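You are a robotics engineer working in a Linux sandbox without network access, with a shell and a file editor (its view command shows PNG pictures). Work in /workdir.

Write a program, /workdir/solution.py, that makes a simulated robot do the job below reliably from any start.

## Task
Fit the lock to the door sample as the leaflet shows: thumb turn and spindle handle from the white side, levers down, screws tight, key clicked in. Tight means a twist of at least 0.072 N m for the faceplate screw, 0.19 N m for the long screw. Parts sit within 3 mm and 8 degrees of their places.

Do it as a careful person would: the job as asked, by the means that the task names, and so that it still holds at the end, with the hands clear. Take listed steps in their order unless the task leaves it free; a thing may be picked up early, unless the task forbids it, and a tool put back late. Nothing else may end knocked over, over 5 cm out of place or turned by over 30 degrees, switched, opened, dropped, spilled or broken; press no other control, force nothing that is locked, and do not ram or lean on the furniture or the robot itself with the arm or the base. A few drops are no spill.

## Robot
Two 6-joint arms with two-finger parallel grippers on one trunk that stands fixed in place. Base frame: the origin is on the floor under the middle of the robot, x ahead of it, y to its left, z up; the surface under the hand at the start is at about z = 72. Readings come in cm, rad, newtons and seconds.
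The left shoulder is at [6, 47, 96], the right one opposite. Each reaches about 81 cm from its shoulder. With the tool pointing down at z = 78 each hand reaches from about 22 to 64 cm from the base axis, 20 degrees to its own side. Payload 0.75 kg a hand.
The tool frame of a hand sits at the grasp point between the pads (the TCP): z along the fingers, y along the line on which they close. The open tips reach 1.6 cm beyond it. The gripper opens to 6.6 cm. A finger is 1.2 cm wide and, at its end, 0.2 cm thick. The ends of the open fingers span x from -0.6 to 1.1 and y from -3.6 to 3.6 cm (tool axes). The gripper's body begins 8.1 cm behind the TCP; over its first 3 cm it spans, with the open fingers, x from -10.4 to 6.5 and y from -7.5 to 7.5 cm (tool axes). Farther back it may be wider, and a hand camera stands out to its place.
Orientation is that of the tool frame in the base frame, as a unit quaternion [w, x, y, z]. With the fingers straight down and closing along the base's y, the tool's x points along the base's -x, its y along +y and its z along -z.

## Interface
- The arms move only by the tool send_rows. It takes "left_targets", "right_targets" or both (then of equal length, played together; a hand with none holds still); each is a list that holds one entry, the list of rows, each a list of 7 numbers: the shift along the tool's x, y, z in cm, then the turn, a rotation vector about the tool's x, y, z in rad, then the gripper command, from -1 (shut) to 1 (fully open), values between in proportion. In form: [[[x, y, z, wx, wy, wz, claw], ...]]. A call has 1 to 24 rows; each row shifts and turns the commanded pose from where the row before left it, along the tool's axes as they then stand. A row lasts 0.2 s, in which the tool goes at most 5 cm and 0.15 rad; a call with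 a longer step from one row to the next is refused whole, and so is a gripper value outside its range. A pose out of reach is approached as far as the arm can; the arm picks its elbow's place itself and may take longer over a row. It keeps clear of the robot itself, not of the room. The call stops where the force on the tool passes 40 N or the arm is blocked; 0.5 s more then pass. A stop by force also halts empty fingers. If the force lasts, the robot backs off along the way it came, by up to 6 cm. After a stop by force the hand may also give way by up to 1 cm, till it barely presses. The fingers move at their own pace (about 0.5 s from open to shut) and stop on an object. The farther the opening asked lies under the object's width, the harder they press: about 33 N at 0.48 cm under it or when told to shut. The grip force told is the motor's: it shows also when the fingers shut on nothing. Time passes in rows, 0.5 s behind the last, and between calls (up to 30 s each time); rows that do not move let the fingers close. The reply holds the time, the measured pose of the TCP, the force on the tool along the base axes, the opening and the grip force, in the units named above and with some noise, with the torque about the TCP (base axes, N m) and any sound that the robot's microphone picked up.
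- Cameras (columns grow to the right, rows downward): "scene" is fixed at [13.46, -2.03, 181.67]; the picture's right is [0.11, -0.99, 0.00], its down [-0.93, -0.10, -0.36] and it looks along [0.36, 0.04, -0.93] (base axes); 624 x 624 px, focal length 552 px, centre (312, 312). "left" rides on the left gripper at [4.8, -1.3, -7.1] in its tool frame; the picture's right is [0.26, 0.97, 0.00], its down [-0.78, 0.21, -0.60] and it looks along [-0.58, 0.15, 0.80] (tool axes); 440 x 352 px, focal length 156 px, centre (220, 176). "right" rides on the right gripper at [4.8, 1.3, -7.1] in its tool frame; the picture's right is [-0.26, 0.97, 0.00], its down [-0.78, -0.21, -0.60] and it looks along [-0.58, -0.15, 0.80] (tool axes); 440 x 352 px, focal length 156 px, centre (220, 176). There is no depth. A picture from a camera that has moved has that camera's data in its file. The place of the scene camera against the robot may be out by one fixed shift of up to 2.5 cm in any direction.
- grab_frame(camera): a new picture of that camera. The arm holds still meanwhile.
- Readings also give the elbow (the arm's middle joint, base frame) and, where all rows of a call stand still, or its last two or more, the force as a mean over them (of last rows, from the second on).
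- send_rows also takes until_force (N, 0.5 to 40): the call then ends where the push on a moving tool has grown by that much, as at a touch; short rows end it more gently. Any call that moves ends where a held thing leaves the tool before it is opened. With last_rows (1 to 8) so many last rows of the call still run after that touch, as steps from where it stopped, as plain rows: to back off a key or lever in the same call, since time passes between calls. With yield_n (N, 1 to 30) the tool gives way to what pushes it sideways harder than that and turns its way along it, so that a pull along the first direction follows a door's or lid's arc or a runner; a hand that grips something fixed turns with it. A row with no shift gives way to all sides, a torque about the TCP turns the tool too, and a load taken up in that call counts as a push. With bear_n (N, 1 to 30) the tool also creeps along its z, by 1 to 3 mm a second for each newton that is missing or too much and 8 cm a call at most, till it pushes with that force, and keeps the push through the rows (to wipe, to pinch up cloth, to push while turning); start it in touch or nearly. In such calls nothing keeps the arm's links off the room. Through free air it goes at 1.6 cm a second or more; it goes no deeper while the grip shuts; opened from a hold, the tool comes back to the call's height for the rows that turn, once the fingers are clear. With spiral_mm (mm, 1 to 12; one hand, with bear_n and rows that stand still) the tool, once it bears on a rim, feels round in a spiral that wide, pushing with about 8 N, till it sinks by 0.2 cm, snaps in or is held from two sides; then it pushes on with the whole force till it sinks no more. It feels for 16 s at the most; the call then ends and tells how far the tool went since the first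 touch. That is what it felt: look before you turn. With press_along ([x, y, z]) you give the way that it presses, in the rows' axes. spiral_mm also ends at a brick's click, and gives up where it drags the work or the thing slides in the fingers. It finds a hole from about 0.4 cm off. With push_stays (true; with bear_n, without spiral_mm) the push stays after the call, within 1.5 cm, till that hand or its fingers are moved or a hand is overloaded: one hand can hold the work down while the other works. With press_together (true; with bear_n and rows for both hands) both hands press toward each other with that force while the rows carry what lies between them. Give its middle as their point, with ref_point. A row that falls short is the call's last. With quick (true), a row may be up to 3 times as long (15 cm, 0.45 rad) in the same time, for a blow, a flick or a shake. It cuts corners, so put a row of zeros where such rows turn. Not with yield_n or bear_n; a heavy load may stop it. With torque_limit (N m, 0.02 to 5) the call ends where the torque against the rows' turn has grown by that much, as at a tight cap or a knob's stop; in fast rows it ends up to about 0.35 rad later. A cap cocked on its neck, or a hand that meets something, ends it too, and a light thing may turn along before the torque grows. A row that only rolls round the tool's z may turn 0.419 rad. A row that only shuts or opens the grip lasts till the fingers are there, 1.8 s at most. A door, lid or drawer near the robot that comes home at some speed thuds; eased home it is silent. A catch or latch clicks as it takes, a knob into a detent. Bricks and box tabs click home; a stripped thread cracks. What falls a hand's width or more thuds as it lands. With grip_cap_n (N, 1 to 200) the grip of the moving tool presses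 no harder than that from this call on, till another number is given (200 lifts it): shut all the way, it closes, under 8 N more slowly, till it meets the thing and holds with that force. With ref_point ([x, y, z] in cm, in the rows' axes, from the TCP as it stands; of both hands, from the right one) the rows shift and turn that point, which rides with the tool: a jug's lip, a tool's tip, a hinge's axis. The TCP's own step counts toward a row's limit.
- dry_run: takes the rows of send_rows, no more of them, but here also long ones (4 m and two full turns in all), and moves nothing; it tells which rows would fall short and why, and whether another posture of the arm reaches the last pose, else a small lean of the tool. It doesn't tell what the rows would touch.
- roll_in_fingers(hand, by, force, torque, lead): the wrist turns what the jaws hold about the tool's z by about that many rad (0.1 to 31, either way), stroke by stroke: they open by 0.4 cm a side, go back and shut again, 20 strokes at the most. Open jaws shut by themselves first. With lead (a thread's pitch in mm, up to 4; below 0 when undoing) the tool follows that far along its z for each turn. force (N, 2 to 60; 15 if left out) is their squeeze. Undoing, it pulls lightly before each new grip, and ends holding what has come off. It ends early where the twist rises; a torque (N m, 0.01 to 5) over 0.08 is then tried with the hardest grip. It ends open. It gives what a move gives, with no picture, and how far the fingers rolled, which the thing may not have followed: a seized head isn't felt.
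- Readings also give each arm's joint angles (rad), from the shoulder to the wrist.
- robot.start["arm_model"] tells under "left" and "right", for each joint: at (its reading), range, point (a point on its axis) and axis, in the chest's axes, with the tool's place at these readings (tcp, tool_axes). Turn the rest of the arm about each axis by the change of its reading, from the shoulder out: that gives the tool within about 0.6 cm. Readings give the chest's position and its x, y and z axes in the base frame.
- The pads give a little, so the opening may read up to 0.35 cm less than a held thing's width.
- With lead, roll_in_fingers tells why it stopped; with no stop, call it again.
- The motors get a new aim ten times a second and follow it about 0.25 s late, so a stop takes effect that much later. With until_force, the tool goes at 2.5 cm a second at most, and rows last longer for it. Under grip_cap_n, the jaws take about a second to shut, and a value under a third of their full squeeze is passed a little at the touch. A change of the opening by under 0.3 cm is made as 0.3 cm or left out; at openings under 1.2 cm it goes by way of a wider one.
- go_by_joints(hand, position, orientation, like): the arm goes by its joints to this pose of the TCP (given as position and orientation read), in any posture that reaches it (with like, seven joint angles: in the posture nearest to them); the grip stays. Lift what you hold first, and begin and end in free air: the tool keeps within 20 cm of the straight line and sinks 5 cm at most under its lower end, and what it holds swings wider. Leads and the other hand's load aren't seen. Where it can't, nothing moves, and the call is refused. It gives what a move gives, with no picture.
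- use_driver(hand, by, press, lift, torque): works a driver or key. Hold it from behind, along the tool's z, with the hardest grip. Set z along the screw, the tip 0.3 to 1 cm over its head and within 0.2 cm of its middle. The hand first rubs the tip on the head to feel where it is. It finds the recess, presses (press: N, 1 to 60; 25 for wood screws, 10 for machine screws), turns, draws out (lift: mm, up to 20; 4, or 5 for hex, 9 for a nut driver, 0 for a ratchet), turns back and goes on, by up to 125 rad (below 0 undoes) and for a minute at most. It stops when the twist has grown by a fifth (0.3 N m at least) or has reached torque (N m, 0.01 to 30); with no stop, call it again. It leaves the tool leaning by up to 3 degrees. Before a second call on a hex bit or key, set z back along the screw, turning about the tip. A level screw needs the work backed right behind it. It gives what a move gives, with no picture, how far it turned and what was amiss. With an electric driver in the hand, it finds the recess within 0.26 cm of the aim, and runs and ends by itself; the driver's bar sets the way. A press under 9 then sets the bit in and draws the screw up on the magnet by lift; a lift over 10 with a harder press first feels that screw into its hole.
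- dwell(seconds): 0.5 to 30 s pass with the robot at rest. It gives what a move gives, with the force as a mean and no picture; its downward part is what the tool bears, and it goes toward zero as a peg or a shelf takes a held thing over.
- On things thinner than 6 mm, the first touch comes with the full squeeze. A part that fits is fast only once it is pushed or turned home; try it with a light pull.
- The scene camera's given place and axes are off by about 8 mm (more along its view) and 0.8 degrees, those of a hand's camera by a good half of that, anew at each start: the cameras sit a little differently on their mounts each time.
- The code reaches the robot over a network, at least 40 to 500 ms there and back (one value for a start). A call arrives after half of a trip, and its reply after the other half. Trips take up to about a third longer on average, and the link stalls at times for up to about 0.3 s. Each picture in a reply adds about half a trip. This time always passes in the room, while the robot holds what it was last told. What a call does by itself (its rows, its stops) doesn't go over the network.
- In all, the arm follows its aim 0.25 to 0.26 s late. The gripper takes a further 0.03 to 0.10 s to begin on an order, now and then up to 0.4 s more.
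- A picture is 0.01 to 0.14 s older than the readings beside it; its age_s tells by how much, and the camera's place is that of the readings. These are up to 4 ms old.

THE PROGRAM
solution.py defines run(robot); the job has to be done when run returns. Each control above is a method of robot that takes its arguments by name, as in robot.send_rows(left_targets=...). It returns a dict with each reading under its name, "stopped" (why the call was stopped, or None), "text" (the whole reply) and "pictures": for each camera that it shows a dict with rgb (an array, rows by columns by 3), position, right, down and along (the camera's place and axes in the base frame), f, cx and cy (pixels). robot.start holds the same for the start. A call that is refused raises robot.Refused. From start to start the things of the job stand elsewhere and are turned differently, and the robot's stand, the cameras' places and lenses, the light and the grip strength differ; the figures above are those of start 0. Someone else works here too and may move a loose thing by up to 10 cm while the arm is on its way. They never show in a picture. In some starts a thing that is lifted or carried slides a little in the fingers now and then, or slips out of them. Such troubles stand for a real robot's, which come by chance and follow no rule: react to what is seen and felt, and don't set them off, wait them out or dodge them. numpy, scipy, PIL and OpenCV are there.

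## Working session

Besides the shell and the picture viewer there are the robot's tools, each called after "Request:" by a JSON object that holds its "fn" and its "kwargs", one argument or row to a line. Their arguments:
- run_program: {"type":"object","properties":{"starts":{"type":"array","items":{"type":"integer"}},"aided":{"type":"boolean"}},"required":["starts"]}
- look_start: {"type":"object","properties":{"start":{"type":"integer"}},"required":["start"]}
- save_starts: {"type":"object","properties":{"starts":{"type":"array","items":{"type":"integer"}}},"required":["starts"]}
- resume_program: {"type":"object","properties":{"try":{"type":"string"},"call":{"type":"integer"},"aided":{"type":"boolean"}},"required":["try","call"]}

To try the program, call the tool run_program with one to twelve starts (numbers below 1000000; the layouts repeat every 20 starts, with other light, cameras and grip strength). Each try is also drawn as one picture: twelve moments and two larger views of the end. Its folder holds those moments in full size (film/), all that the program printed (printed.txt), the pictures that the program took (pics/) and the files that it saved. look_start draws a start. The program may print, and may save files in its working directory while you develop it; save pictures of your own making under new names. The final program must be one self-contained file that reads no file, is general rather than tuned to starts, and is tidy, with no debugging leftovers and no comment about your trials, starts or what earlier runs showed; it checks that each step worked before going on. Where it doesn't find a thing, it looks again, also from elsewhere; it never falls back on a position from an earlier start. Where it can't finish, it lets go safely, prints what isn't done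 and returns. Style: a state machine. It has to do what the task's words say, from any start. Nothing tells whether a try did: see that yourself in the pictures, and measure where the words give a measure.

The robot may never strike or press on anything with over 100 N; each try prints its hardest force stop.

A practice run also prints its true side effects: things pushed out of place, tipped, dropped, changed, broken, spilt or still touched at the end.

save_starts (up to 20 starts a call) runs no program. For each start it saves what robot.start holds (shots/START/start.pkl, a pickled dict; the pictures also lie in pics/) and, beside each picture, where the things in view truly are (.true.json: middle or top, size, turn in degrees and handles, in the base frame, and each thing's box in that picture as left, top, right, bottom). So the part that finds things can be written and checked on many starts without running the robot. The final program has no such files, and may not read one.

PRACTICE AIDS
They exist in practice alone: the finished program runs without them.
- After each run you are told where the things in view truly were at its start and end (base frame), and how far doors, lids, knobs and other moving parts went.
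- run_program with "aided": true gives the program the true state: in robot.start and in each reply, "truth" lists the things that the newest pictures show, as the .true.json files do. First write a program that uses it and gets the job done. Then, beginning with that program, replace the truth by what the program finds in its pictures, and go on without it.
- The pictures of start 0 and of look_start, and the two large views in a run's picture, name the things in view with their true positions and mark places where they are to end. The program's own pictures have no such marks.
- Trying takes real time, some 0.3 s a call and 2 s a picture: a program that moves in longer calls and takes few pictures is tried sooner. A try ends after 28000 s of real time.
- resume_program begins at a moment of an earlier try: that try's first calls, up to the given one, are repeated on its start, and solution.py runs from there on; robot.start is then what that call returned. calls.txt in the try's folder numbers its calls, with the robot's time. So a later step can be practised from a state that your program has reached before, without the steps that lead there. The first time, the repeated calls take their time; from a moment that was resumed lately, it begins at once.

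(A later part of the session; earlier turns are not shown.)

```bash
cd /workdir && cat src/40_vision.py src/50_scene.py
```

```text
# ----------------------------------------------------------------------------
# Vision: fitting shapes to the edges of a picture.
# ----------------------------------------------------------------------------

class Picture:
    """A picture, the pose of its camera, and the part of it that the fingers leave free."""
    TURNS = 16

    def __init__(self, data, camera):
        self.rgb = np.asarray(data["rgb"], np.float32)
        self.camera = camera
        self.f, self.centre = data["f"], np.array([data["cx"], data["cy"]]) - 0.5
        self.free = np.ones(self.rgb.shape[:2], bool)
        red, green, blue = np.moveaxis(self.rgb, 2, 0)
        light = (red + green + blue) / 3
        self.gain = 130 / (cv2.GaussianBlur(light, (0, 0), 5) + 40)
        self.channels = cv2.GaussianBlur(np.dstack([light, 1.2 * (red - blue), 1.2 * (red - green)]), (0, 0), 0.6)
        smooth = cv2.GaussianBlur(self.channels, (0, 0), 0.7)
        self.slopes = [cv2.Sobel(smooth, cv2.CV_32F, dx, 1 - dx, scale=0.125) * self.gain[..., None] for dx in (1, 0)]
        self.maps = {}

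    @property
    def eye(self):
        return self.camera[:3, 3]

    def project(self, points):
        local = (points - self.eye) @ self.camera[:3, :3]
        depth = np.maximum(local[..., 2], 0.3)
        return self.centre + self.f * local[..., :2] / depth[..., None], depth

    def ray(self, pixel):
        return self.camera[:3, :3] @ np.r_[(np.asarray(pixel) - self.centre) / self.f, 1.0]

    def shows(self, pixels, border=3):
        height, width = self.free.shape
        u, v = np.round(pixels[..., 0]).astype(int), np.round(pixels[..., 1]).astype(int)
        inside = (u >= border) & (u < width - border) & (v >= border) & (v < height - border)
        return inside & self.free[np.clip(v, 0, height - 1), np.clip(u, 0, width - 1)]

    def cover(self, points, margin):
        """Marks the hull of the points as hidden."""
        blind = np.zeros(self.free.shape, np.uint8)
        cv2.fillConvexPoly(blind, cv2.convexHull(self.project(points)[0].astype(np.int32)), 1)
        self.free &= cv2.dilate(blind, np.ones((2 * margin + 1,) * 2, np.uint8)) == 0

    @staticmethod
    def strength(slope, cue):
        """How much a slope across an edge looks like the expected one, from 0 to 1."""
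        size = np.sqrt((slope ** 2).sum(-1))
        signed = np.maximum(1.2 * (slope * CUES[cue]).sum(-1), 0.3 * size)
        return np.where(cue == ANY, size, signed)

    def edge_maps(self, cue, sector, spreads):
        """For one kind and direction of edge: how near such an edge is, at several spreads."""
        if (cue, sector) not in self.maps:
            c, s = np.cos(2 * np.pi * sector / self.TURNS), np.sin(2 * np.pi * sector / self.TURNS)
            across = self.slopes[0] * np.float32(c) + self.slopes[1] * np.float32(s)
            along = self.slopes[1] * np.float32(c) - self.slopes[0] * np.float32(s)
            value = self.strength(across, cue) - np.sqrt((along ** 2).sum(-1)) - 1
            value = np.maximum(value, 0).astype(np.float32)
            peak = cv2.dilate(value, np.ones((3, 3), np.uint8))
            value = value / (peak + 5) * value / (peak + 1e-3)
            value[~self.free] = 0.25
            layers = []
            for spread in spreads:
                wide = cv2.dilate(value, np.ones((2 * (spread // 2) + 1,) * 2, np.uint8))
                layers.append((255 * cv2.blur(wide, (spread | 1,) * 2)).astype(np.uint8))
            self.maps[cue, sector] = np.array(layers)
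        return self.maps[cue, sector]


class Sighting:
    """The edge points that a picture should show of a shape at a pose."""

    def __init__(self, picture, shape, where, solids=()):
        self.picture, self.origin = picture, where[:3, 3]
        rotation = where[:3, :3]
        rows, keep = shape.edges_from(place(inverse(where), picture.eye))
        points = place(where, rows[:, :3])
        pixels, depth = picture.project(points)
        keep &= (depth > 1.5) & picture.shows(pixels)
        keep[keep] = ~hidden(picture.eye, points[keep], shape.solids_at(where) + list(solids))
        self.index = np.flatnonzero(keep)
        rows, self.points, self.pixels = rows[keep], points[keep], pixels[keep]
        ahead = (np.eye(3)[:2] * picture.f - (self.pixels - picture.centre)[..., None] * Z) / depth[keep, None, None]
        ahead = ahead @ picture.camera[:3, :3].T
        self.flow = np.concatenate([ahead, np.cross((self.points - self.origin)[:, None], ahead)], 2)
        tangent = np.einsum("nij,nj->ni", ahead, rows[:, 3:6] @ rotation.T)
        outward = np.einsum("nij,nj->ni", ahead, rows[:, 6:9] @ rotation.T)
        self.normals = unit(tangent[:, ::-1] * [1, -1])
        self.normals[(self.normals * outward).sum(1) < 0] *= -1
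        self.cues = rows[:, 9].astype(int)
        self.weights = rows[:, 10] * np.minimum(np.linalg.norm(tangent, axis=1) * rows[:, 11] / 3, 1.5)
        self.across = np.einsum("ni,nij->nj", self.normals, self.flow)

    def search(self, covariance, rng, count=3):
        """The steps within the covariance that best lay the points on edges, best first."""
        spreads = (15, 9, 5, 3, 1)
        share = np.cumsum(self.weights) / self.weights.sum()
        chosen = np.searchsorted(share, (np.arange(200) + 0.5) / 200)
        angles = np.arctan2(self.normals[chosen, 1], self.normals[chosen, 0])
        sectors = np.round(angles / (2 * np.pi) * Picture.TURNS).astype(int) % Picture.TURNS
        sectors = np.where(self.cues[chosen] == ANY, sectors % (Picture.TURNS // 2), sectors)
        kinds, kind = np.unique(self.cues[chosen] * Picture.TURNS + sectors, return_inverse=True)
        maps = np.array([self.picture.edge_maps(*divmod(k, Picture.TURNS), spreads) for k in kinds])
        flow, across = self.flow[chosen].reshape(-1, 6), self.across[chosen]
        prior, metric = np.linalg.inv(covariance), across.T @ across / len(across)
        limit = np.array(maps.shape[:1:-1]) - 1
        steps = np.vstack([np.zeros(6), rng.normal(size=(5000, 6)) @ np.linalg.cholesky(covariance).T * 1.2])
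        reach = np.sqrt(np.trace(metric @ covariance))
        for level, spread in enumerate(spreads):
            if spread > 2 * reach + 3:
                continue
            for _ in range(2):
                pixels = self.pixels[chosen] + (steps @ flow.T).reshape(len(steps), -1, 2)
                u, v = np.moveaxis(np.clip(pixels + 0.5, 0, limit).astype(np.int32), 2, 0)
                score = maps[kind, level, v, u].mean(1) / 255 - 0.002 * ((steps @ prior) * steps).sum(1)
                best = self.distinct(steps[np.argsort(-score)[:600]], metric, 0.3 * spread, 100)
                scatter = np.linalg.cholesky(np.linalg.inv(prior * 4 + metric * 6 / (0.5 * spread + 0.5) ** 2))
                steps = np.vstack([best, np.repeat(best, 2000 // len(best), 0)])
                steps[len(best):] += rng.normal(size=(len(steps) - len(best), 6)) @ scatter.T
        return self.distinct(best, metric, 1.5, count)

    @staticmethod
    def distinct(steps, metric, apart, count):
        """The first steps that differ from each other by so many pixels."""
        inner = steps @ metric @ steps.T
        near = np.diag(inner)[:, None] + np.diag(inner) - 2 * inner < apart ** 2
        left, taken = np.ones(len(steps), bool), []
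        while left.any() and len(taken) < count:
            taken.append(left.argmax())
            left &= ~near[taken[-1]]
        return steps[taken]

    def measure(self, reach):
        """For each point: how far off the nearest fitting edge is, in pixels, and how clear."""
        offsets = np.arange(-reach - 1, reach + 1.01, 0.5)
        line = self.pixels[:, None] + offsets[:, None] * self.normals[:, None]
        side = (self.normals[:, ::-1] * [1, -1])[:, None]
        profile = sum(cv2.remap(self.picture.channels, (line + k * side).astype(np.float32), None, cv2.INTER_CUBIC,
                                borderMode=cv2.BORDER_REPLICATE) for k in (-1, 0, 1)) / 3
        u, v = np.round(self.pixels).astype(int).T
        slope = (profile[:, 2:] - profile[:, :-2]) * self.picture.gain[v, u, None, None]
        value = Picture.strength(slope, self.cues[:, None])
        before, here, after = value[:, :-2], value[:, 1:-1], value[:, 2:]
        offsets = offsets[2:-2]
        merit = np.where((here > before) & (here >= after), here, 0) * np.exp(-0.5 * (offsets / (0.6 * reach)) ** 2)
        rows, best = np.arange(len(value)), merit.argmax(1)
        before, here, after = before[rows, best], here[rows, best], after[rows, best]
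        offset = offsets[best] + np.clip(0.25 * (after - before) / (2 * here - before - after + 1e-6), -0.3, 0.3)
        clarity = np.where(merit[rows, best] > 0, here ** 2 / (here ** 2 + 36), 0)
        return offset, clarity


class Fit:
    """A shape's pose in a picture, what the picture tells of it, and the share of its edges found."""

    def __init__(self, where, information=None, support=0.0, extent=0.0):
        self.pose, self.support, self.extent = where, support, extent
        self.information = np.zeros((6, 6)) if information is None else information
        self.covariance = None


def refine(picture, shape, start, guess, covariance, solids):
    """Draws the shape from a start pose onto the nearest edges; guess and covariance are the prior."""
    prior, where, result = np.linalg.inv(covariance), start, Fit(start)
    for reach in (4, 3, 2, 2):
        sighting = Sighting(picture, shape, where, solids)
        if sighting.weights.sum() < 3:
            return Fit(guess)
        offset, clarity = sighting.measure(reach)
        step, back = np.zeros(6), difference(guess, where)
        for scale in (0.5, 0.35, 0.25, 0.25):
            agreement = 1 / (1 + ((offset - sighting.across @ step) / (scale * reach)) ** 2)
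            weighted = sighting.across.T * (sighting.weights * clarity * agreement)
            information = weighted @ sighting.across
            step = np.linalg.solve(information + prior, weighted @ offset + prior @ back)
        where = nudged(where, step)
        found = clarity * np.exp(-0.5 * ((offset - sighting.across @ step) / 0.8) ** 2)
        result = Fit(where, information, np.average(found, weights=sighting.weights), sighting.weights.sum())
    result.covariance = np.linalg.inv(result.information + prior)
    return result


def fit_shape(picture, shape, guess, covariance, solids=()):
    """The pose near the guess at which the shape fits the picture best."""
    rng, prior = np.random.default_rng(0), np.linalg.inv(covariance)

    def merit(fit):
        step = difference(fit.pose, guess)
        return fit.support - 0.003 * step @ prior @ step

    best = refine(picture, shape, guess, guess, covariance, solids)
    for narrowing in (1.0, 0.1):
        start = guess if narrowing == 1 else best.pose
        sighting = Sighting(picture, shape, start, solids)
        if sighting.weights.sum() < 3:
            break
        fits = [refine(picture, shape, nudged(start, step), guess, covariance, solids)
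                for step in sighting.search(covariance * narrowing, rng)]
        best = max(fits + [best], key=merit)
        if np.abs(sighting.across @ difference(best.pose, start)).max() < 6:
            break
    return best


# ----------------------------------------------------------------------------
# The scene: a tree of frames whose errors one Kalman filter keeps track of.
# ----------------------------------------------------------------------------

def both(rotation):
    return np.kron(np.eye(2), rotation)


class Frame:
    """A pose relative to a parent frame; its error is a step in the parent's axes."""

    def __init__(self, scene, parent, local, covariance):
        self.scene, self.parent, self.local = scene, parent, local
        self.slot = scene.enrol(self, covariance)

    @property
    def pose(self):
        return self.local if self.parent is None else self.parent.pose @ self.local

    def inherited(self, parent):
        """The parent's axes, and how the errors of the scene move this frame by way of that parent."""
        if parent is None:
            return np.eye(3), np.zeros((6, len(self.scene.covariance)))
        above = parent.pose
        return above[:3, :3], carry(self.pose[:3, 3] - above[:3, 3]) @ parent.effect()

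    def own_effect(self):
        return np.eye(6)

    def effect(self, against=None):
        """How the errors of the scene move this frame, in base axes; or move it against another."""
        rotation, result = self.inherited(self.parent)
        result[:, self.slot] += both(rotation) @ self.own_effect()
        return result if against is None else result - self.inherited(against)[1]

    def spread(self, against=None):
        effect = self.effect(against)
        return effect @ self.scene.covariance @ effect.T

    def correct(self, step):
        self.local = nudged(self.local, step)

    def loosen(self, covariance):
        """Adds doubt, given in the frame's own axes."""
        turned = both(self.local[:3, :3])
        self.scene.covariance[self.slot, self.slot] += turned @ covariance @ turned.T

    def reset(self, parent, local, covariance):
        """Forgets all that was known of the frame."""
        self.parent, self.local = parent, local
        self.scene.covariance[self.slot] = self.scene.covariance[:, self.slot] = 0
        self.loosen(covariance)

    def hand_to(self, parent):
        """From now on the frame moves with another parent."""
        rotation, inherited = self.inherited(parent)
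        change = np.eye(len(self.scene.covariance))
        change[self.slot] = both(rotation.T) @ (self.effect() - inherited)
        self.scene.covariance = change @ self.scene.covariance @ change.T
        self.local, self.parent = self.pose if parent is None else inverse(parent.pose) @ self.pose, parent


class Thing(Frame):
    """A frame with a shape. Its play is how it may shift unnoticed, as a covariance in its own axes."""
    play = None

    def __init__(self, scene, name, shape, weight=0.0, centre=(0, 0, 0)):
        super().__init__(scene, None, np.eye(4), doubt(0, 0))
        self.name, self.shape, self.weight, self.centre, self.known = name, shape, weight, centre, False

    def solids(self):
        return self.shape.solids_at(self.pose) if self.known else []


class Scene:
    def __init__(self):
        self.frames, self.arms, self.covariance = [], [], np.zeros((0, 0))

    def enrol(self, frame, covariance):
        slot = slice(len(self.covariance), len(self.covariance) + 6)
        self.covariance = np.pad(self.covariance, (0, 6))
        self.covariance[slot, slot] = covariance
        self.frames.append(frame)
        return slot

    def solids(self, without=()):
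        return [solid for frame in self.frames if isinstance(frame, Thing) and frame not in without
                for solid in frame.solids()]

    def update(self, effect, prior, step, posterior):
        """Takes in that the errors' effect, which had the prior, is now this step with the posterior."""
        gain = self.covariance @ effect.T @ np.linalg.inv(prior)
        self.covariance -= gain @ (prior - posterior) @ gain.T
        self.covariance = (self.covariance + self.covariance.T) / 2
        for frame in self.frames:
            frame.correct(gain[frame.slot] @ step)

    def tie(self, frame, against, where, covariance):
        """Takes in that a frame lies at a pose, as seen from another, within a covariance in base axes."""
        effect = frame.effect(against)
        spread = effect @ self.covariance @ effect.T
        self.update(effect, spread + covariance, difference(where, frame.pose), np.zeros((6, 6)))

    def fit(self, picture, arm, thing, extra=0.0):
        """Fits a thing to a picture of an arm's camera, near to where it is believed to be."""
        picture.camera = arm.camera.pose
        spread = thing.spread(arm.camera) + doubt(0.015, 0.08) + extra
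        solids = self.solids(without=[thing]) + arm.other.solids()
        return fit_shape(picture, thing.shape, thing.pose, spread, solids), spread

    def sight(self, picture, arm, thing, least=0.5):
        """Learns from a picture where a thing is, also if it has shifted; tells whether the picture showed it."""
        fit, spread = self.fit(picture, arm, thing)
        if thing.play is not None:
            turned = both(thing.pose[:3, :3])
            shift, wider = self.fit(picture, arm, thing, turned @ thing.play @ turned.T)
            if shift.support > max(fit.support + 0.05, least):
                thing.loosen(thing.play)
                fit, spread = shift, wider
        seen = fit.support >= least and fit.extent >= 8
        if seen:
            self.update(thing.effect(arm.camera), spread, difference(fit.pose, thing.pose), fit.covariance)
            picture.camera = arm.camera.pose
        return seen
```

```bash
cd /workdir && cat src/55_kinematics.py src/58_arm.py
```

```text
# ----------------------------------------------------------------------------
# Kinematics of one arm, for whole arrays of postures at once.
# ----------------------------------------------------------------------------

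UPPER_ARM, FOREARM, HAND = np.array([6.0, 0.0, 30.0]), 30.0, 19.98
TOOL_AXES = np.array([[0, 0, 1.0], [0, 1, 0], [-1, 0, 0]])
LOWEST = np.array([-2.9, -1.6, 0.36, -2.95, -1.74, -2.95])
HIGHEST = np.array([2.9, 1.15, 2.75, 2.95, 1.9, 2.95])


def spin(axis, angles):
    """Rotations about one of the three axes."""
    result = np.zeros(np.shape(angles) + (3, 3))
    i, j = (axis + 1) % 3, (axis + 2) % 3
    result[..., axis, axis] = 1
    result[..., i, i] = result[..., j, j] = np.cos(angles)
    result[..., j, i] = np.sin(angles)
    result[..., i, j] = -result[..., j, i]
    return result


def chain(sense, joints):
    """Tool pose against the shoulder, and each joint's axis and pivot. The left arm's sense is -1."""
    waist, shoulder, elbow, roll, pitch, twist = np.moveaxis(np.asarray(joints, float), -1, 0)
    base = spin(2, sense * waist)
    upper = base @ spin(1, shoulder)
    fore = upper @ spin(1, elbow - np.pi / 2) @ spin(0, sense * roll)
    hand = fore @ spin(1, pitch) @ spin(0, sense * twist)
    bend = upper @ UPPER_ARM
    wrist = bend + FOREARM * fore[..., 0]
    tool = np.zeros(base.shape[:-2] + (4, 4))
    tool[..., :3, :3], tool[..., :3, 3], tool[..., 3, 3] = hand @ TOOL_AXES, wrist + HAND * hand[..., 0], 1
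    pivots = np.stack([0 * bend, 0 * bend, bend, wrist, wrist, wrist], -2)
    return tool, np.stack([sense * base[..., 2], base[..., 1], base[..., 1],
                           sense * fore[..., 0], fore[..., 1], sense * hand[..., 0]], -2), pivots


def jacobian(sense, joints):
    tool, directions, pivots = chain(sense, joints)
    return np.vstack([np.cross(directions, tool[:3, 3] - pivots).T, directions.T])


def postures(sense, tool):
    """The two sets of joint angles, wrist bent either way, for tool poses; NaN where out of reach."""
    x, y, z = np.moveaxis(tool[..., :3, 3] - HAND * tool[..., :3, 2], -1, 0)
    upper, lean = np.linalg.norm(UPPER_ARM), np.arctan2(UPPER_ARM[0], UPPER_ARM[2])
    cosine = (x * x + y * y + z * z - upper ** 2 - FOREARM ** 2) / (2 * upper * FOREARM)
    bend = np.arccos(np.where(np.abs(cosine) <= 1, cosine, np.nan))
    rise = np.arctan2(z, np.hypot(x, y)) + np.arctan2(FOREARM * np.sin(bend), upper + FOREARM * np.cos(bend))
    waist, shoulder, elbow = np.arctan2(y, x), np.pi / 2 - lean - rise, bend + lean
    wrist = np.swapaxes(spin(2, waist) @ spin(1, shoulder + elbow - np.pi / 2), -1, -2) @ tool[..., :3, :3] @ TOOL_AXES.T
    return np.array([np.stack([sense * waist, shoulder, elbow,
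                               sense * np.arctan2(way * wrist[..., 1, 0], -way * wrist[..., 2, 0]),
                               way * np.arccos(np.clip(wrist[..., 0, 0], -1, 1)),
                               sense * np.arctan2(way * wrist[..., 0, 1], way * wrist[..., 0, 2])], -1)
                     for way in (1, -1)])


def leeway(joints):
    """How far the joints are from their nearest limit; below zero beyond it or out of reach."""
    return np.nan_to_num(np.minimum(joints - LOWEST, HIGHEST - joints).min(-1), nan=-1.0)


def ease(joints):
    """A merit for postures that are far from the limits, the straight wrist and a twisted forearm."""
    return (8 * np.minimum(leeway(joints), 0.35) + 4 * np.minimum(np.abs(joints[..., 4]), 0.4)
            - 0.15 * np.abs(joints[..., 3]) - 0.1 * np.abs(joints[..., 5]))


def gaps(centres, radii, solids):
    """The least gap between sets of balls and the solids."""
    if not solids:
        return np.full(centres.shape[:-2], np.inf)
    frames = np.array([solid[0] for solid in solids], np.float32)
    halves = np.array([solid[1] for solid in solids], np.float32)
    local = centres.astype(np.float32) @ np.concatenate(frames[:, :3, :3], 1)
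    local = local.reshape(centres.shape[:-1] + (len(solids), 3)) - np.einsum("si,sij->sj", frames[:, :3, 3], frames[:, :3, :3])
    beyond = np.abs(local) - halves
    distance = np.sqrt((np.maximum(beyond, 0) ** 2).sum(-1)) + np.minimum(beyond.max(-1), 0)
    return (distance.min(-1) - radii).min(-1)


# ----------------------------------------------------------------------------
# One arm: its calibration, its ways through free air and its closed-loop moves.
# ----------------------------------------------------------------------------

class Trouble(Exception):
    """A step did not go as planned."""


class Links(Frame):
    """The chain from shoulder to tool; its error is each joint's offset from its reading."""

    def __init__(self, scene, base, sense):
        super().__init__(scene, base, np.eye(4), np.eye(6) * (1.8 * DEG) ** 2)
        self.sense, self.readings, self.offsets = sense, np.zeros(6), np.zeros(6)

    def own_effect(self):
        return jacobian(self.sense, self.readings + self.offsets)

    def correct(self, step):
        self.offsets = self.offsets + step
        self.local = chain(self.sense, self.readings + self.offsets)[0]


class Friction:
    """Learns by how much each joint's aim must lead it: sag + way * drag."""
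    SCATTER = np.array([0.9, 1.5, 2.2, 3, 2.5, 4]) * 1e-3
    SAG_DOUBT, DRAG_DOUBT = np.array([1, 7, 6, 8, 6, 5]) * 1e-3, np.array([0.6, 2.5, 1.2, 1, 1, 1]) * 1e-3

    def __init__(self):
        self.sag = np.array([0, -13, -3, 0, 0, 0]) * 1e-3
        self.usual = np.array([2.3, 14.5, 7, 2.5, 3, 2]) * 1e-3
        self.drag, self.covariance = self.usual, np.zeros((6, 2, 2))
        self.forget(1.0)

    def forget(self, share):
        self.drag = self.drag + share * (self.usual - self.drag)
        self.covariance *= 1 - share
        self.covariance[:, 0, 0] += share * self.SAG_DOUBT ** 2
        self.covariance[:, 1, 1] += share * self.DRAG_DOUBT ** 2

    def lead(self, ways):
        return self.sag + ways * self.drag

    def learn(self, lags, moved, ways):
        """A joint that moved shows its lead; one that stuck shows only that it needs more."""
        short = np.clip(1.5e-3 - moved * ways, 0, 2.5e-3)
        pattern = np.column_stack([np.ones(6), ways]) * (ways != 0)[:, None]
        cross = np.einsum("jab,jb->ja", self.covariance, pattern)
        sigma = np.sqrt((cross * pattern).sum(1) + self.SCATTER ** 2)
        excess = np.clip((ways * (lags - self.lead(ways)) - short) / sigma, -3, 3)
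        beyond = np.sqrt(2 / np.pi) / erfcx(excess / np.sqrt(2))
        surprise, told = np.where(short > 0, [beyond, beyond * (beyond - excess)], [excess, np.ones(6)])
        gain = cross / sigma[:, None]
        self.sag = self.sag + gain[:, 0] * surprise * ways
        self.drag = np.clip(self.drag + gain[:, 1] * surprise * ways, 0.3 * self.usual, 1.6 * self.usual)
        self.covariance -= told[:, None, None] * gain[:, :, None] * gain[:, None]


class Arm:
    STIFFNESS = np.array([43, 265, 227, 30, 100, 10.0])    # N m / rad
    LEVERS = np.array([60, 55, 40, 14, 22, 10.0])          # about how far the hand goes per rad
    SLACK = doubt(0.07, 0.15, lever=(0, 0, 10))            # what the calibration cannot explain
    SUBSETS = [np.flatnonzero(mask >> np.arange(6) & 1) for mask in range(64)]
    FIXTURES = [(pose((-1, 0, 41)), np.array([18.5, 70, 41.5]), False)]

    def __init__(self, robot, scene, name):
        self.robot, self.scene, self.name = robot, scene, name
        self.sense = -1 if name == "left" else 1
        self.shoulder = pose((6, -47 * self.sense, 96))
        self.base = Frame(scene, None, self.shoulder, doubt(0.4, 0.5))
        self.links = Links(scene, self.base, self.sense)
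        self.tool = Frame(scene, self.links, np.eye(4), self.SLACK)
        self.friction, self.claw, self.load = Friction(), 1.0, None
        self.read(robot.start)
        self.command, self.aim, self.target = self.measured, self.joints, self.joints
        self.ways = np.zeros(6)
        data = robot.start["pictures"][name]
        view = pose(data["position"], axes(data["along"], data["right"]))
        self.camera = Frame(scene, self.tool, inverse(self.measured) @ view, doubt(0.4, 0.4))
        self.lens = data
        scene.arms.append(self)

    @property
    def other(self):
        return next(arm for arm in self.scene.arms if arm is not self)

    @property
    def joints(self):
        return self.links.readings

    # Readings

    def read(self, reply):
        w, x, y, z = reply[self.name + "_orientation"]
        self.measured = pose(reply[self.name + "_position"], Rotation.from_quat([x, y, z, w]).as_matrix())
        self.opening = reply[self.name + "_grip_width"]
        self.force = np.array(reply.get(self.name + "_mean force", reply[self.name + "_contact_force"]))
        self.torque = np.array(reply[self.name + "_ft_torque"])
        joints = np.delete(reply[self.name + "_joint angles"], 2)
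        trust = np.repeat([0.12, 0.7], 3)
        miss = trust * difference(self.measured, self.shoulder @ chain(self.sense, joints)[0])
        effect = trust[:, None] * jacobian(self.sense, joints)
        joints = joints + np.linalg.solve(effect.T @ effect + np.eye(6), effect.T @ miss)
        way = np.abs(joints - self.joints).sum()
        self.links.readings = joints
        self.links.correct(0)
        if way > 0.004:
            self.fade(np.exp(-way / 0.8))
            self.friction.forget(min(0.3 * way + way ** 2, 1.0))

    def fade(self, kept):
        """What was learnt of the slack holds only near the posture where it was seen."""
        slot, covariance = self.tool.slot, self.scene.covariance
        covariance[slot] *= kept
        covariance[:, slot] *= kept
        covariance[slot, slot] += (1 - kept ** 2) * self.SLACK
        self.tool.local = between(np.eye(4), self.tool.local, kept)

    def call(self, method, **arguments):
        reply = method(**arguments)
        for arm in self.scene.arms:
            arm.read(reply)
        return reply

    def look(self):
        return self.masked(self.robot.grab_frame(camera=self.name)["pictures"][self.name])

    def masked(self, data):
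        picture = Picture(data, self.camera.pose)
        for side in (-1, 1):
            picture.cover(place(self.tool.pose, finger_hull(self.opening, side)), 2)
        return picture

    # Postures

    def solve(self, tools):
        """Both sets of joint readings at which the tool truly has these poses."""
        return postures(self.sense, inverse(self.base.pose) @ tools @ inverse(self.tool.local)) - self.links.offsets

    def nearest(self, tool, joints):
        options = self.solve(tool)
        options[:, 3::2] = (options[:, 3::2] - joints[3::2] + np.pi) % (2 * np.pi) + joints[3::2] - np.pi
        return options[np.argmin(np.nan_to_num(np.abs(options - joints).sum(1)))]

    def balls(self, joints, opening=None, laden=True):
        """Centres and radii of balls that fill out the arm and its load."""
        tool, _, pivots = chain(self.sense, joints + self.links.offsets)
        balls = hand_balls(self.opening if opening is None else opening)
        if laden and self.load is not None:
            balls = np.vstack([balls, self.load.shape.balls(self.load.local)])
        hand = balls[:, :3] @ np.swapaxes(tool[..., :3, :3], -1, -2) + tool[..., None, :3, 3]
        shares = np.linspace(0, 1, 6)[:, None]
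        forearm = pivots[..., 2:3, :] * (1 - shares) + pivots[..., 3:4, :] * shares
        return place(self.base.pose, np.concatenate([hand, forearm], -2)), np.r_[balls[:, 3], np.full(6, 4.0)]

    def solids(self):
        centres, radii = self.balls(self.joints, laden=False)
        return [(pose(centre, self.tool.pose[:3, :3]), np.full(3, 0.75 * radius), False)
                for centre, radius in zip(centres, radii)]

    def clearance(self, joints, without=(), opening=None, laden=True, alone=False):
        """The least gap that the arm leaves in each posture to the bench, the things and the other arm."""
        centres, radii = self.balls(joints, opening, laden)
        gap = np.minimum(gaps(centres, radii, self.scene.solids([self.load, *without]) + self.FIXTURES),
                         (centres[..., 2] - radii).min(-1) - BENCH)
        if alone:
            return gap
        others, their_radii = self.other.balls(self.other.joints, laden=False)
        apart = (cdist(centres.reshape(-1, 3), others) - their_radii).min(1).reshape(centres.shape[:-1])
        return np.minimum(gap, (apart - radii).min(-1) - 0.5)

    def route(self, goal, margin=2.5, tilt=180):
        """Postures that lead to a goal through free air, with the load tilted by no more than asked."""
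        start, rng = self.joints, np.random.default_rng(0)
        ends = np.array([start, goal])
        allowed = np.minimum(self.clearance(ends) - 0.3, margin)
        if allowed[1] < -1:
            raise Trouble(f"something is in the {self.name} arm's way")
        up = chain(self.sense, start)[0][2, :3]

        def clear(joints):
            away = np.abs((joints[:, None] - ends) * self.LEVERS).sum(2)
            upright = chain(self.sense, joints)[0][:, 2, :3] @ up >= np.cos(tilt * DEG) - 1e-9
            return upright & (self.clearance(joints) > np.minimum((allowed + 0.08 * away).min(1), margin))

        def free(a, b):
            return clear(np.linspace(a, b, int(np.abs((b - a) * self.LEVERS).sum() / 2.5) + 3)).all()

        if free(start, goal):
            return [goal]
        samples = start + np.clip(rng.uniform(-0.3, 1.3, (500, 1)), 0, 1) * (goal - start)
        samples += rng.uniform(0, 1, (500, 1)) * (rng.normal(size=(500, 6)) * [0.3, 0.3, 0.4, 0.4, 0.4, 0.4]
                                                  + [0, -0.6, 0.1, 0, 0.2, 0])
        samples = samples[leeway(samples) > 0]
        nodes = np.vstack([ends, samples[clear(samples)][:120]])
        lengths, checked = cdist(nodes * self.LEVERS, nodes * self.LEVERS) ** 1.2 + 8, set()
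        for _ in range(600):
            distances, before = dijkstra(lengths, indices=0, return_predecessors=True)
            if np.isinf(distances[1]):
                break
            path = [1]
            while path[0]:
                path.insert(0, before[path[0]])
            for a, b in zip(path, path[1:]):
                if (a, b) not in checked and not free(nodes[a], nodes[b]):
                    lengths[a, b] = lengths[b, a] = 0
                    break
                checked.add((a, b))
            else:
                return list(nodes[path[1:]])
        raise Trouble(f"the {self.name} arm finds no free way")

    def vantage(self, points, direction, distance, margin=2.5):
        """A posture from which the camera sees the points from about that direction and distance."""
        rng, count, middle = np.random.default_rng(0), 3000, np.mean(points, 0)
        picture = self.masked(self.lens)
        wander = np.linspace(0, 1, count)[:, None]
        views = unit(unit(direction) + 0.45 * wander * rng.normal(size=(count, 3)))
        ranges = distance * (1 + 0.5 * wander ** 2 * rng.uniform(size=(count, 1)))
        sides = unit(np.cross(views, rng.normal(size=(count, 3))))
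        cameras = np.tile(np.eye(4), (count, 1, 1))
        aside = spin(1, rng.normal(size=count) * 0.2) @ spin(0, rng.uniform(-0.65, -0.2, count))
        cameras[:, :3, :3] = np.stack([sides, np.cross(views, sides), views], 2) @ aside
        cameras[:, :3, 3] = middle - views * ranges
        local = (points - cameras[:, None, :3, 3]) @ cameras[:, :3, :3]
        pixels = picture.centre + picture.f * local[..., :2] / np.maximum(local[..., 2:], 0.1)
        shown = np.mean([picture.shows(pixels + [0, shift], 15) for shift in (0, 15)], (0, 2))
        joints = self.solve(cameras @ inverse(self.camera.local))
        cost = (8 * (1 - shown) + 3 * np.linalg.norm(views - unit(direction), axis=1) + 2 * ranges[:, 0] / distance
                + 0.008 * np.abs((joints - self.joints) * self.LEVERS).sum(-1) + 0.15 * np.abs(joints[..., 3]))
        cost[(leeway(joints) < 0.03) | (np.abs(joints[..., 4]) < 0.2)] = np.inf
        order = np.argsort(cost.ravel())[:min(np.isfinite(cost).sum(), 600)]
        order = order[self.clearance(joints.reshape(-1, 6)[order]) > margin][:25]
        if not len(order):
            raise Trouble(f"the {self.name} arm finds no place to look from")
        solids = self.other.solids()
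        veiled = [hidden(cameras[i % count, :3, 3], points, solids).mean() for i in order]
        return joints.reshape(-1, 6)[order[np.argmin(cost.ravel()[order] + 8 * np.array(veiled))]]

    # Moves

    def rows_to(self, aims, pace):
        """Rows that lead the aim through these joint angles, easing off at both ends."""
        path, marks = np.array([self.aim, *aims]), [0.0]
        for start, end in zip(path, path[1:]):
            tools = chain(self.sense, np.linspace(start, end, 5))[0]
            motion = np.array([difference(b, a) for a, b in zip(tools, tools[1:])])
            marks.append(marks[-1] + max(4 * np.linalg.norm(motion[:, :3], axis=1).max(), 1e-3,
                                         4 * np.linalg.norm(motion[:, 3:], axis=1).max() / 0.03,
                                         np.abs(end - start).max() / 0.035))
        stops = [0.0]
        while stops[-1] < marks[-1]:
            done, left = stops[-1], marks[-1] - stops[-1]
            stops.append(min(done + min(pace, 1 + 1.5 * done, 0.15 + 0.55 * left), marks[-1]))
        stops = sorted({*stops[1:], *np.array(marks[1:])[np.diff(marks) > 2 * pace]})
        aims = np.column_stack([np.interp(stops, marks, angles) for angles in path.T])
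        rows = []
        for tool in self.shoulder @ chain(self.sense, aims)[0]:
            change = inverse(self.command) @ tool
            shift, twist = change[:3, 3].round(2), turn_vector(change[:3, :3]).round(4)
            self.command = self.command @ pose(shift, turn(twist))
            rows.append([*shift.tolist(), *twist.tolist(), self.claw])
        self.aim = path[-1]
        return rows

    def send(self, rows, **options):
        for first in range(0, len(rows), 24):
            reply = self.call(self.robot.send_rows, **{self.name + "_targets": [rows[first:first + 24]]}, **options)
            if reply["stopped"] or "out of reach" in reply["text"]:
                self.rest()
                raise Trouble(reply["stopped"] or f"the {self.name} arm fell short")
        return reply

    def rest(self):
        """Sets the aim to where the arm is; so it is known again after a move that was cut short."""
        self.target, self.ways = self.joints, np.zeros(6)
        self.aim = self.joints + self.friction.sag + self.give(self.joints)
        self.command = self.shoulder @ chain(self.sense, self.aim)[0]
        x, y, z, w = Rotation.from_matrix(self.command[:3, :3]).as_quat().tolist()
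        self.call(self.robot.go_by_joints, hand=self.name, position=self.command[:3, 3].tolist(),
                  orientation=[w, x, y, z], like=np.insert(self.aim, 2, 0).tolist())

    def give(self, joints, force=np.zeros(3)):
        """How far the soft joints yield when the tool bears its load and pushes with a force."""
        effect = jacobian(self.sense, joints)
        torques = force @ effect[:3]
        if self.load is not None:
            lever = chain(self.sense, joints)[0][:3, :3] @ place(self.load.local, self.load.centre)
            torques = torques + self.load.weight * (carry(lever) @ effect)[2]
        return torques / 100 / self.STIFFNESS

    def follow(self, targets, pace=4.0, force=np.zeros(3), free=True):
        """Leads the joints through these readings, the tool pushing with a force."""
        before, aims = self.joints, []
        for target in targets:
            step = target - self.target
            self.ways = np.where(np.abs(step) > 0.004 * np.abs(step).max(), np.sign(step), self.ways)
            self.target = target
            aims.append(target + self.friction.lead(self.ways) + self.give(target, force))
        self.send(self.rows_to(aims, pace))
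        if free:
            self.friction.learn(self.aim - self.joints - self.give(self.joints), self.joints - before, self.ways)

    def travel(self, goal, pace=4.0, **limits):
        self.follow(self.route(goal, **limits), pace)

    def track(self, tools):
        """The joint readings along tool poses, going on from the last target."""
        targets = [self.target]
        for tool in tools:
            targets.append(self.nearest(tool, targets[-1]))
            if leeway(targets[-1]) < -0.04:
                raise Trouble(f"the {self.name} arm cannot reach that far")
        return targets[1:]

    def line(self, goal, pace=1.5, free=True):
        """Moves the tool straight to a pose."""
        start, self.target = self.tool.pose, self.joints
        step = difference(goal, start)
        count = int(max(np.linalg.norm(step[:3]), 25 * np.linalg.norm(step[3:])) / pace) + 1
        self.follow(self.track([between(start, goal, (i + 1) / count) for i in range(count)]), free=free)

    def settle(self, goal, tolerance, tries=10, free=True):
        """Brings the tool to a pose within a covariance, each time by the joints that spoil the least."""
        weight = np.linalg.cholesky(np.linalg.inv(tolerance)).T
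        for _ in range(tries):
            miss = weight @ difference(goal, self.tool.pose)
            if np.linalg.norm(miss) < 1:
                return True
            effect = weight @ self.tool.effect()[:, self.links.slot]
            noise = ((effect * Friction.SCATTER) ** 2).sum(0)
            options = []
            for subset in self.SUBSETS[1:]:
                part, step = effect[:, subset], np.zeros(6)
                step[subset] = np.linalg.solve(part.T @ part + 200 * np.eye(len(subset)), part.T @ miss)
                options.append((((miss - effect @ step) ** 2).sum() + noise[subset].sum(), step))
            step = min(options, key=lambda option: option[0])[1]
            self.target, self.ways = self.joints, np.zeros(6)
            self.follow([self.joints + step], free=free)
        return np.linalg.norm(weight @ difference(goal, self.tool.pose)) < 1

    def lean(self, goal, force, ahead=False):
        """Aims the tool at a pose and adds what it takes to push with a force there."""
        if not ahead:
            self.target = self.joints
        self.follow(self.track([goal]), force=force, free=False)

    def haul(self, goal, limit, stride=0.8, force=0.0):
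        """Moves the tool straight to a pose against a load, by a force up to a limit; returns the way left."""
        way = unit(goal[:3, 3] - self.tool.pose[:3, 3])
        force = force * way
        for _ in range(70):
            left = way @ difference(goal, self.tool.pose)[:3]
            if left < 0.15 or force @ way > limit:
                break
            stop = shifted(goal, -way * max(left - stride, 0))
            self.lean(stop, force)
            miss = difference(stop, self.tool.pose)[:3]
            force = force + 1.5 * miss + 1.5 * way * np.clip(miss @ way / min(left, stride), -1, 1)
        return left

    def relax(self):
        self.target, self.ways = self.joints, np.zeros(6)
        self.follow([self.joints], pace=1.5, free=False)

    def grip(self, opening, **options):
        self.claw = float(np.clip(opening / 3.3 - 1, -1, 1))
        self.send([[0, 0, 0, 0, 0, 0, self.claw]] * 2, **options)
        return self.opening
```

```bash
cd /workdir && cat src/70_job.py hooks.py mk.py
```

```text
# ----------------------------------------------------------------------------
# The job.
# ----------------------------------------------------------------------------

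def lying(shift, angle):
    """Doubt about a thing that stands on the bench, in base axes."""
    return doubt([shift, shift, 0.03], [0.1, 0.1, angle])


class Job:
    def __init__(self, robot):
        self.scene = scene = Scene()
        self.left, self.right = Arm(robot, scene, "left"), Arm(robot, scene, "right")
        self.door = Thing(scene, "door", door_shape())
        self.lock = Thing(scene, "lock", lock_shape(), 4.0, (0, 0, -3))
        self.holder = Thing(scene, "holder", block_shape((-5, -3, 0), (5, 3, 4)))
        self.cylinder = Thing(scene, "cylinder", cylinder_shape())
        self.key = Thing(scene, "key", key_shape())
        self.driver = Thing(scene, "driver", driver_shape(), 3.0, (0, 0, 15))
        self.block = Thing(scene, "block", block_shape((-3.5, -5.25, 0), (3.5, 5.25, 7)))
        self.stand = Thing(scene, "stand", block_shape((-2, -6, -4.5), (2, 6, 0)))
        self.spindle = Thing(scene, "spindle handle", handle_shape(True))
        self.socket = Thing(scene, "socket handle", handle_shape(False))
        self.screws = [Thing(scene, "screw", screw_shape(length)) for length in (2.4, 2.4, 5.8)]
        self.fingers = Thing(scene, "fingers", Shape())
        for arm in scene.arms:
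            self.check_camera(arm, robot.start["pictures"][arm.name])

    def check_camera(self, arm, data):
        """The fingers show how the camera sits on the hand."""
        self.fingers.shape = finger_shape(arm.opening)
        self.fingers.reset(arm.tool, np.eye(4), doubt(0.005, 0.02))
        return self.scene.sight(Picture(data, arm.camera.pose), arm, self.fingers)

    def see(self, arm, *things):
        picture = arm.look()
        return all([self.scene.sight(picture, arm, thing) for thing in things])

    def choose(self, arm, thing, grasps, opening, later=(), prefer=0.0, back=4.0):
        """The grasp that leaves the most room, now and at the thing's later places, and the posture before it."""
        grasps = np.array(grasps)
        tools = np.stack([thing.pose @ grasps @ pose(-back * Z), *(where @ grasps for where in (thing.pose, *later))], 1)
        joints = arm.solve(tools)
        valid = leeway(joints).min(-1) > 0
        gap = np.full(valid.shape, -np.inf)
        gap[valid] = arm.clearance(joints[valid][:, :2], (), opening, alone=True).min(-1)
        if later:
            gap[valid] = np.minimum(gap[valid], arm.clearance(joints[valid][:, 2:], [thing], opening, alone=True).min(-1))
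        merit = ease(joints).min(-1) + np.minimum(gap, 1.5) + 3 * np.minimum(gap, 0) + prefer
        merit[~valid] = -np.inf
        way, index = np.unravel_index(np.argmax(merit), merit.shape)
        if not gap[way, index] > -0.6:
            raise Trouble(f"the {arm.name} arm finds no way to take the {thing.name}")
        return grasps[index], joints[way, index, 0]

    def stance(self, arm, places, without=()):
        """Of these poses for the load, the one that the arm reaches best, and the posture for it."""
        joints = arm.solve(np.array(places) @ inverse(arm.load.local))
        merit = ease(joints) - 0.003 * np.abs((joints - arm.joints) * arm.LEVERS).sum(-1)
        valid = leeway(joints) > 0
        merit[valid] += np.minimum(arm.clearance(joints[valid], without, laden=False, alone=True), 2)
        if not valid.any():
            raise Trouble(f"the {arm.name} arm cannot bring the {arm.load.name} there")
        way, index = np.unravel_index(np.argmax(np.where(valid, merit, -np.inf)), merit.shape)
        return places[index], joints[way, index]

    def take(self, arm, thing, grasp, standoff, opening, width, **options):
        """Goes to the standoff, looks, closes in and shuts the fingers on a thing of that width."""
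        arm.grip(opening)
        arm.travel(standoff)
        for back in (2.0, 0.0):
            if not self.see(arm, thing):
                raise Trouble(f"the {thing.name} is not where it was")
            arm.line(thing.pose @ grasp @ pose(-back * Z))
        arm.settle(thing.pose @ grasp, doubt(0.12, 1.5), tries=4)
        if abs(arm.grip(0, **options) + 0.1 - width) > 0.35:
            raise Trouble(f"the fingers missed the {thing.name}")
        self.hold(arm, thing)

    def hold(self, arm, thing):
        thing.hand_to(arm.tool)
        arm.load, hand = thing, inverse(thing.local)
        lever = -place(hand, FINGERTIP)
        thing.loosen(doubt([0.04, 0.1, 0.04], [1, 2, 1], hand[:3, :3], lever))
        thing.play = doubt([0.25, 0.03, 0.25], [2, 7, 2], hand[:3, :3], lever)

    def let_go(self, arm, opening, parent=None):
        arm.load.hand_to(parent)
        arm.load.play, arm.load = None, None
        arm.grip(opening)


def pinch(point, approach, closing, depth=1.1):
    """The tool's pose with a point between the fingertips, `depth` beyond the tool's centre."""
    rotation = axes(approach, np.cross(closing, approach))
    return pose(np.asarray(point) - rotation @ [FINGERTIP[0], 0, depth], rotation)


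def fan(point, closing, level, angles, depth=1.1):
    """Pinches that come from a level direction or steeper, with the hand either way up."""
    return [pinch(point, np.cos(a * DEG) * level - np.sin(a * DEG) * Z, side * closing, depth)
            for a in angles for side in (1, -1)]


# ---------------- development hooks ----------------
import pickle, io, os, time, traceback, base64
np.set_printoptions(precision=2, suppress=True, linewidth=170)
DEV = dict(fits=[], calls=0, clock=0, truth={}, shots=[], log=[], pics=[], verbose=False)


class Counted:
    def __init__(s, robot): s._r = robot; s.start = robot.start; s.Refused = robot.Refused
    def __getattr__(s, n):
        f = getattr(s._r, n)
        def g(**k):
            r = f(**k); DEV['calls'] += 1; DEV['clock'] = r.get('clock', DEV.get('clock'))
            for t in r.get('truth') or []: DEV['truth'][t['name']] = t
            if r.get('truth'): DEV['last'] = r['truth']
            if n != 'grab_frame':
                extra = [l for l in r['text'].split('\n') if not l.startswith(('left_', 'right_', 'clock', 'chest', 'truth', 'stops so far', 'left joints allow', 'right joints allow'))]
                if extra: print('  [%d] %s' % (DEV['calls'], ' | '.join(extra)[:400]))
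            return r
        return g


class Pk(pickle.Pickler):
    def persistent_id(s, o):
        if isinstance(o, Counted): return 'robot'
        if isinstance(o, type) and globals().get(o.__name__) is o and o.__module__ == __name__: return o.__name__
    def reducer_override(s, o):
        if type(o).__module__ == __name__ and not isinstance(o, type) and hasattr(o, '__dict__') and not callable(o):
            return object.__new__, (type(o),), o.__dict__
        return NotImplemented


def unpickle(data, robot=None):
    u = pickle.Unpickler(io.BytesIO(data)); u.persistent_load = lambda n: robot if n == 'robot' else globals()[n]
    return u.load()


def checkpoint(job, name):
    with open('ck_%s.pkl' % name, 'wb') as f: Pk(f).dump(dict(job=job, calls=DEV['calls'], truth=DEV['truth']))
    print('== %s  call %d  t=%s  cpu %.0f' % (name, DEV['calls'], DEV.get('clock'), time.process_time()))


def fmt(step): return '[%s | %s]' % (' '.join('%.2f' % v for v in step[:3]), ' '.join('%.1f' % v for v in np.degrees(step[3:])))


def draw(picture, shape, where, solids, label):
    S = Sighting(picture, shape, where, solids); H, W = picture.free.shape; px = S.pixels
    box = (0, 0, W, H) if len(px) < 3 else (max(0, int(px[:, 0].min()) - 20), max(0, int(px[:, 1].min()) - 20), min(W, int(px[:, 0].max()) + 20), min(H, int(px[:, 1].max()) + 20))
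    s = min(440 / (box[2] - box[0]), 330 / (box[3] - box[1]))
    im = cv2.resize(picture.rgb.astype(np.uint8)[box[1]:box[3], box[0]:box[2]], None, fx=s, fy=s, interpolation=cv2.INTER_CUBIC)
    if len(px) >= 3:
        o, c = S.measure(2)
        for (u, v), oo, cc in zip(px, o, c):
            cv2.circle(im, (int(((u - box[0] + .5) * s - .5) * 8), int(((v - box[1] + .5) * s - .5) * 8)), 6, (0, 255, 0) if abs(oo) < .8 and cc > .4 else (255, 0, 255), -1, cv2.LINE_AA, 3)
    cv2.putText(im, label, (3, 14), 0, .45, (0, 0, 0), 3); cv2.putText(im, label, (3, 14), 0, .45, (255, 255, 0), 1)
    return im


_fit, _sight, _update = Scene.fit, Scene.sight, Scene.update
def _kept_fit(self, picture, arm, thing, *a):
    r = _fit(self, picture, arm, thing, *a); DEV['fits'].append((*r, picture.camera.copy())); return r
def _logged_sight(self, picture, arm, thing, *a, **k):
    DEV['fits'] = []; guess = thing.pose; solids = self.solids(without=[thing]) + arm.other.solids(); tool = arm.tool.pose
    seen = _sight(self, picture, arm, thing, *a, **k); F = DEV['fits']
    wide = len(F) > 1 and F[1][0].support > F[0][0].support + .05; fit, spread, camera = F[int(wide)]
    step = difference(fit.pose, guess); n = len(DEV['shots']); chi = np.sqrt(step @ np.linalg.solve(spread, step)); now = picture.camera; picture.camera = camera
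    print('  fit%d c%d %s %s %.2f/%.0f %s chi %.1f%s%s' % (n, DEV['calls'], arm.name[0], thing.name, fit.support, fit.extent, fmt(step), chi, ' SHIFT(%.2f)' % F[0][0].support if wide else '', '' if seen else ' UNSEEN'))
    os.makedirs('fits', exist_ok=True)
    cv2.imwrite('fits/%03d.jpg' % n, draw(picture, thing.shape, fit.pose, solids, '%d %s %s %.2f' % (n, arm.name[0], thing.name, fit.support))[:, :, ::-1], [1, 90]); DEV['shots'].append(n)
    DEV['pics'].append(dict(n=n, f=picture.f, rgb=cv2.imencode('.png', picture.rgb.astype(np.uint8))[1] if DEV.get('keep', True) else None, free=np.packbits(picture.free), camera=camera, name=thing.name, guess=guess, spread=spread, pose=fit.pose, support=fit.support, solids=solids, arm=arm.name, tool=tool))
    picture.camera = now
    return seen
Scene.fit, Scene.sight = _kept_fit, _logged_sight


def snap(arm, name):
    cv2.imwrite('%s.png' % name, arm.look().rgb.astype(np.uint8)[:, :, ::-1])


def true_pose(name):
    T = DEV['truth']; t = T[name]; c = np.array(t['centre'], float); R = turn(Z * (t['yaw'] + 90) * DEG)
    if name == 'lock cylinder':
        R = turn(Z * (T['cylinder rest']['yaw'] + 90) * DEG); return pose(c + R @ [.5, -1.3, 0], R)
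    if name == 'door key': return pose(c + R @ [0, .15, 0], R)
    if name == 'spindle handle': return pose(c, turn(Z * t['yaw'] * DEG) @ turn(-Y * np.pi / 2)) @ pose((0, 1, 4.95))
    if name == 'socket handle': return pose(c, turn(Z * (t['yaw'] + 180) * DEG) @ turn(Y * np.pi / 2)) @ pose((0, -2.8, 4.95))
    c[2] = {'mortise lock': 80.3, 'electric cross screwdriver': 72.6, 'screw stand': 76.5}.get(name, 72)
    return pose(c, R)


def run(robot):
    robot = Counted(robot)
    for t in robot.start.get('truth') or []: DEV['truth'][t['name']] = t
    try:
        if RESUME:
            saved = unpickle(base64.b64decode(RESUME), robot); job = saved['job']; DEV['calls'] = saved['calls']; DEV['truth'] = saved['truth']; reshape(job)
        else:
            job = Job(robot)
        develop(job)
    except Exception:
        print('\n'.join(l[:150] for l in traceback.format_exc().split('\n') if l.strip(' ~^') and not l.startswith('    '))[-900:])
    finally:
        pickle.dump(DEV['pics'], open('fits.pkl', 'wb')); pickle.dump(DEV['log'], open('log.pkl', 'wb'))
        print('cpu %.0f' % time.process_time())


_follow = Arm.follow
def _logged_follow(self, targets, *a, **k):
    before = self.joints; _follow(self, targets, *a, **k)
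    if DEV['verbose']:
        f = lambda v: ' '.join('%5.1f' % x for x in v * 1e3)
        print('   c%d want %s | got %s | lag %s' % (DEV['calls'], f(self.target - before), f(self.joints - before), f(self.aim - self.joints)))
Arm.follow = _logged_follow
import sys,glob,base64,pickle,re
# mk.py [exp.py] [runs/NNN/ck_name.pkl]  -> solution.py ; no args -> final build
src=''.join(open(f).read() for f in sorted(glob.glob('/workdir/src/*.py')))
if len(sys.argv)>1:
    res='None'
    if len(sys.argv)>2:
        d=open(sys.argv[2],'rb').read(); res=repr(base64.b64encode(d).decode())
        run,name=re.match(r'(.*)/ck_(.*)\.pkl',sys.argv[2]).groups()
        print([l for l in open(run+'/printed.txt') if l.startswith('== '+name+' ')])
    src+=open('/workdir/hooks.py').read()+'\n\n'+open('/workdir/e0.py').read()+open(sys.argv[1]).read()+'\nRESUME='+res+'\n'
compile(src,'solution.py','exec'); open('/workdir/solution.py','w').write(src)
```

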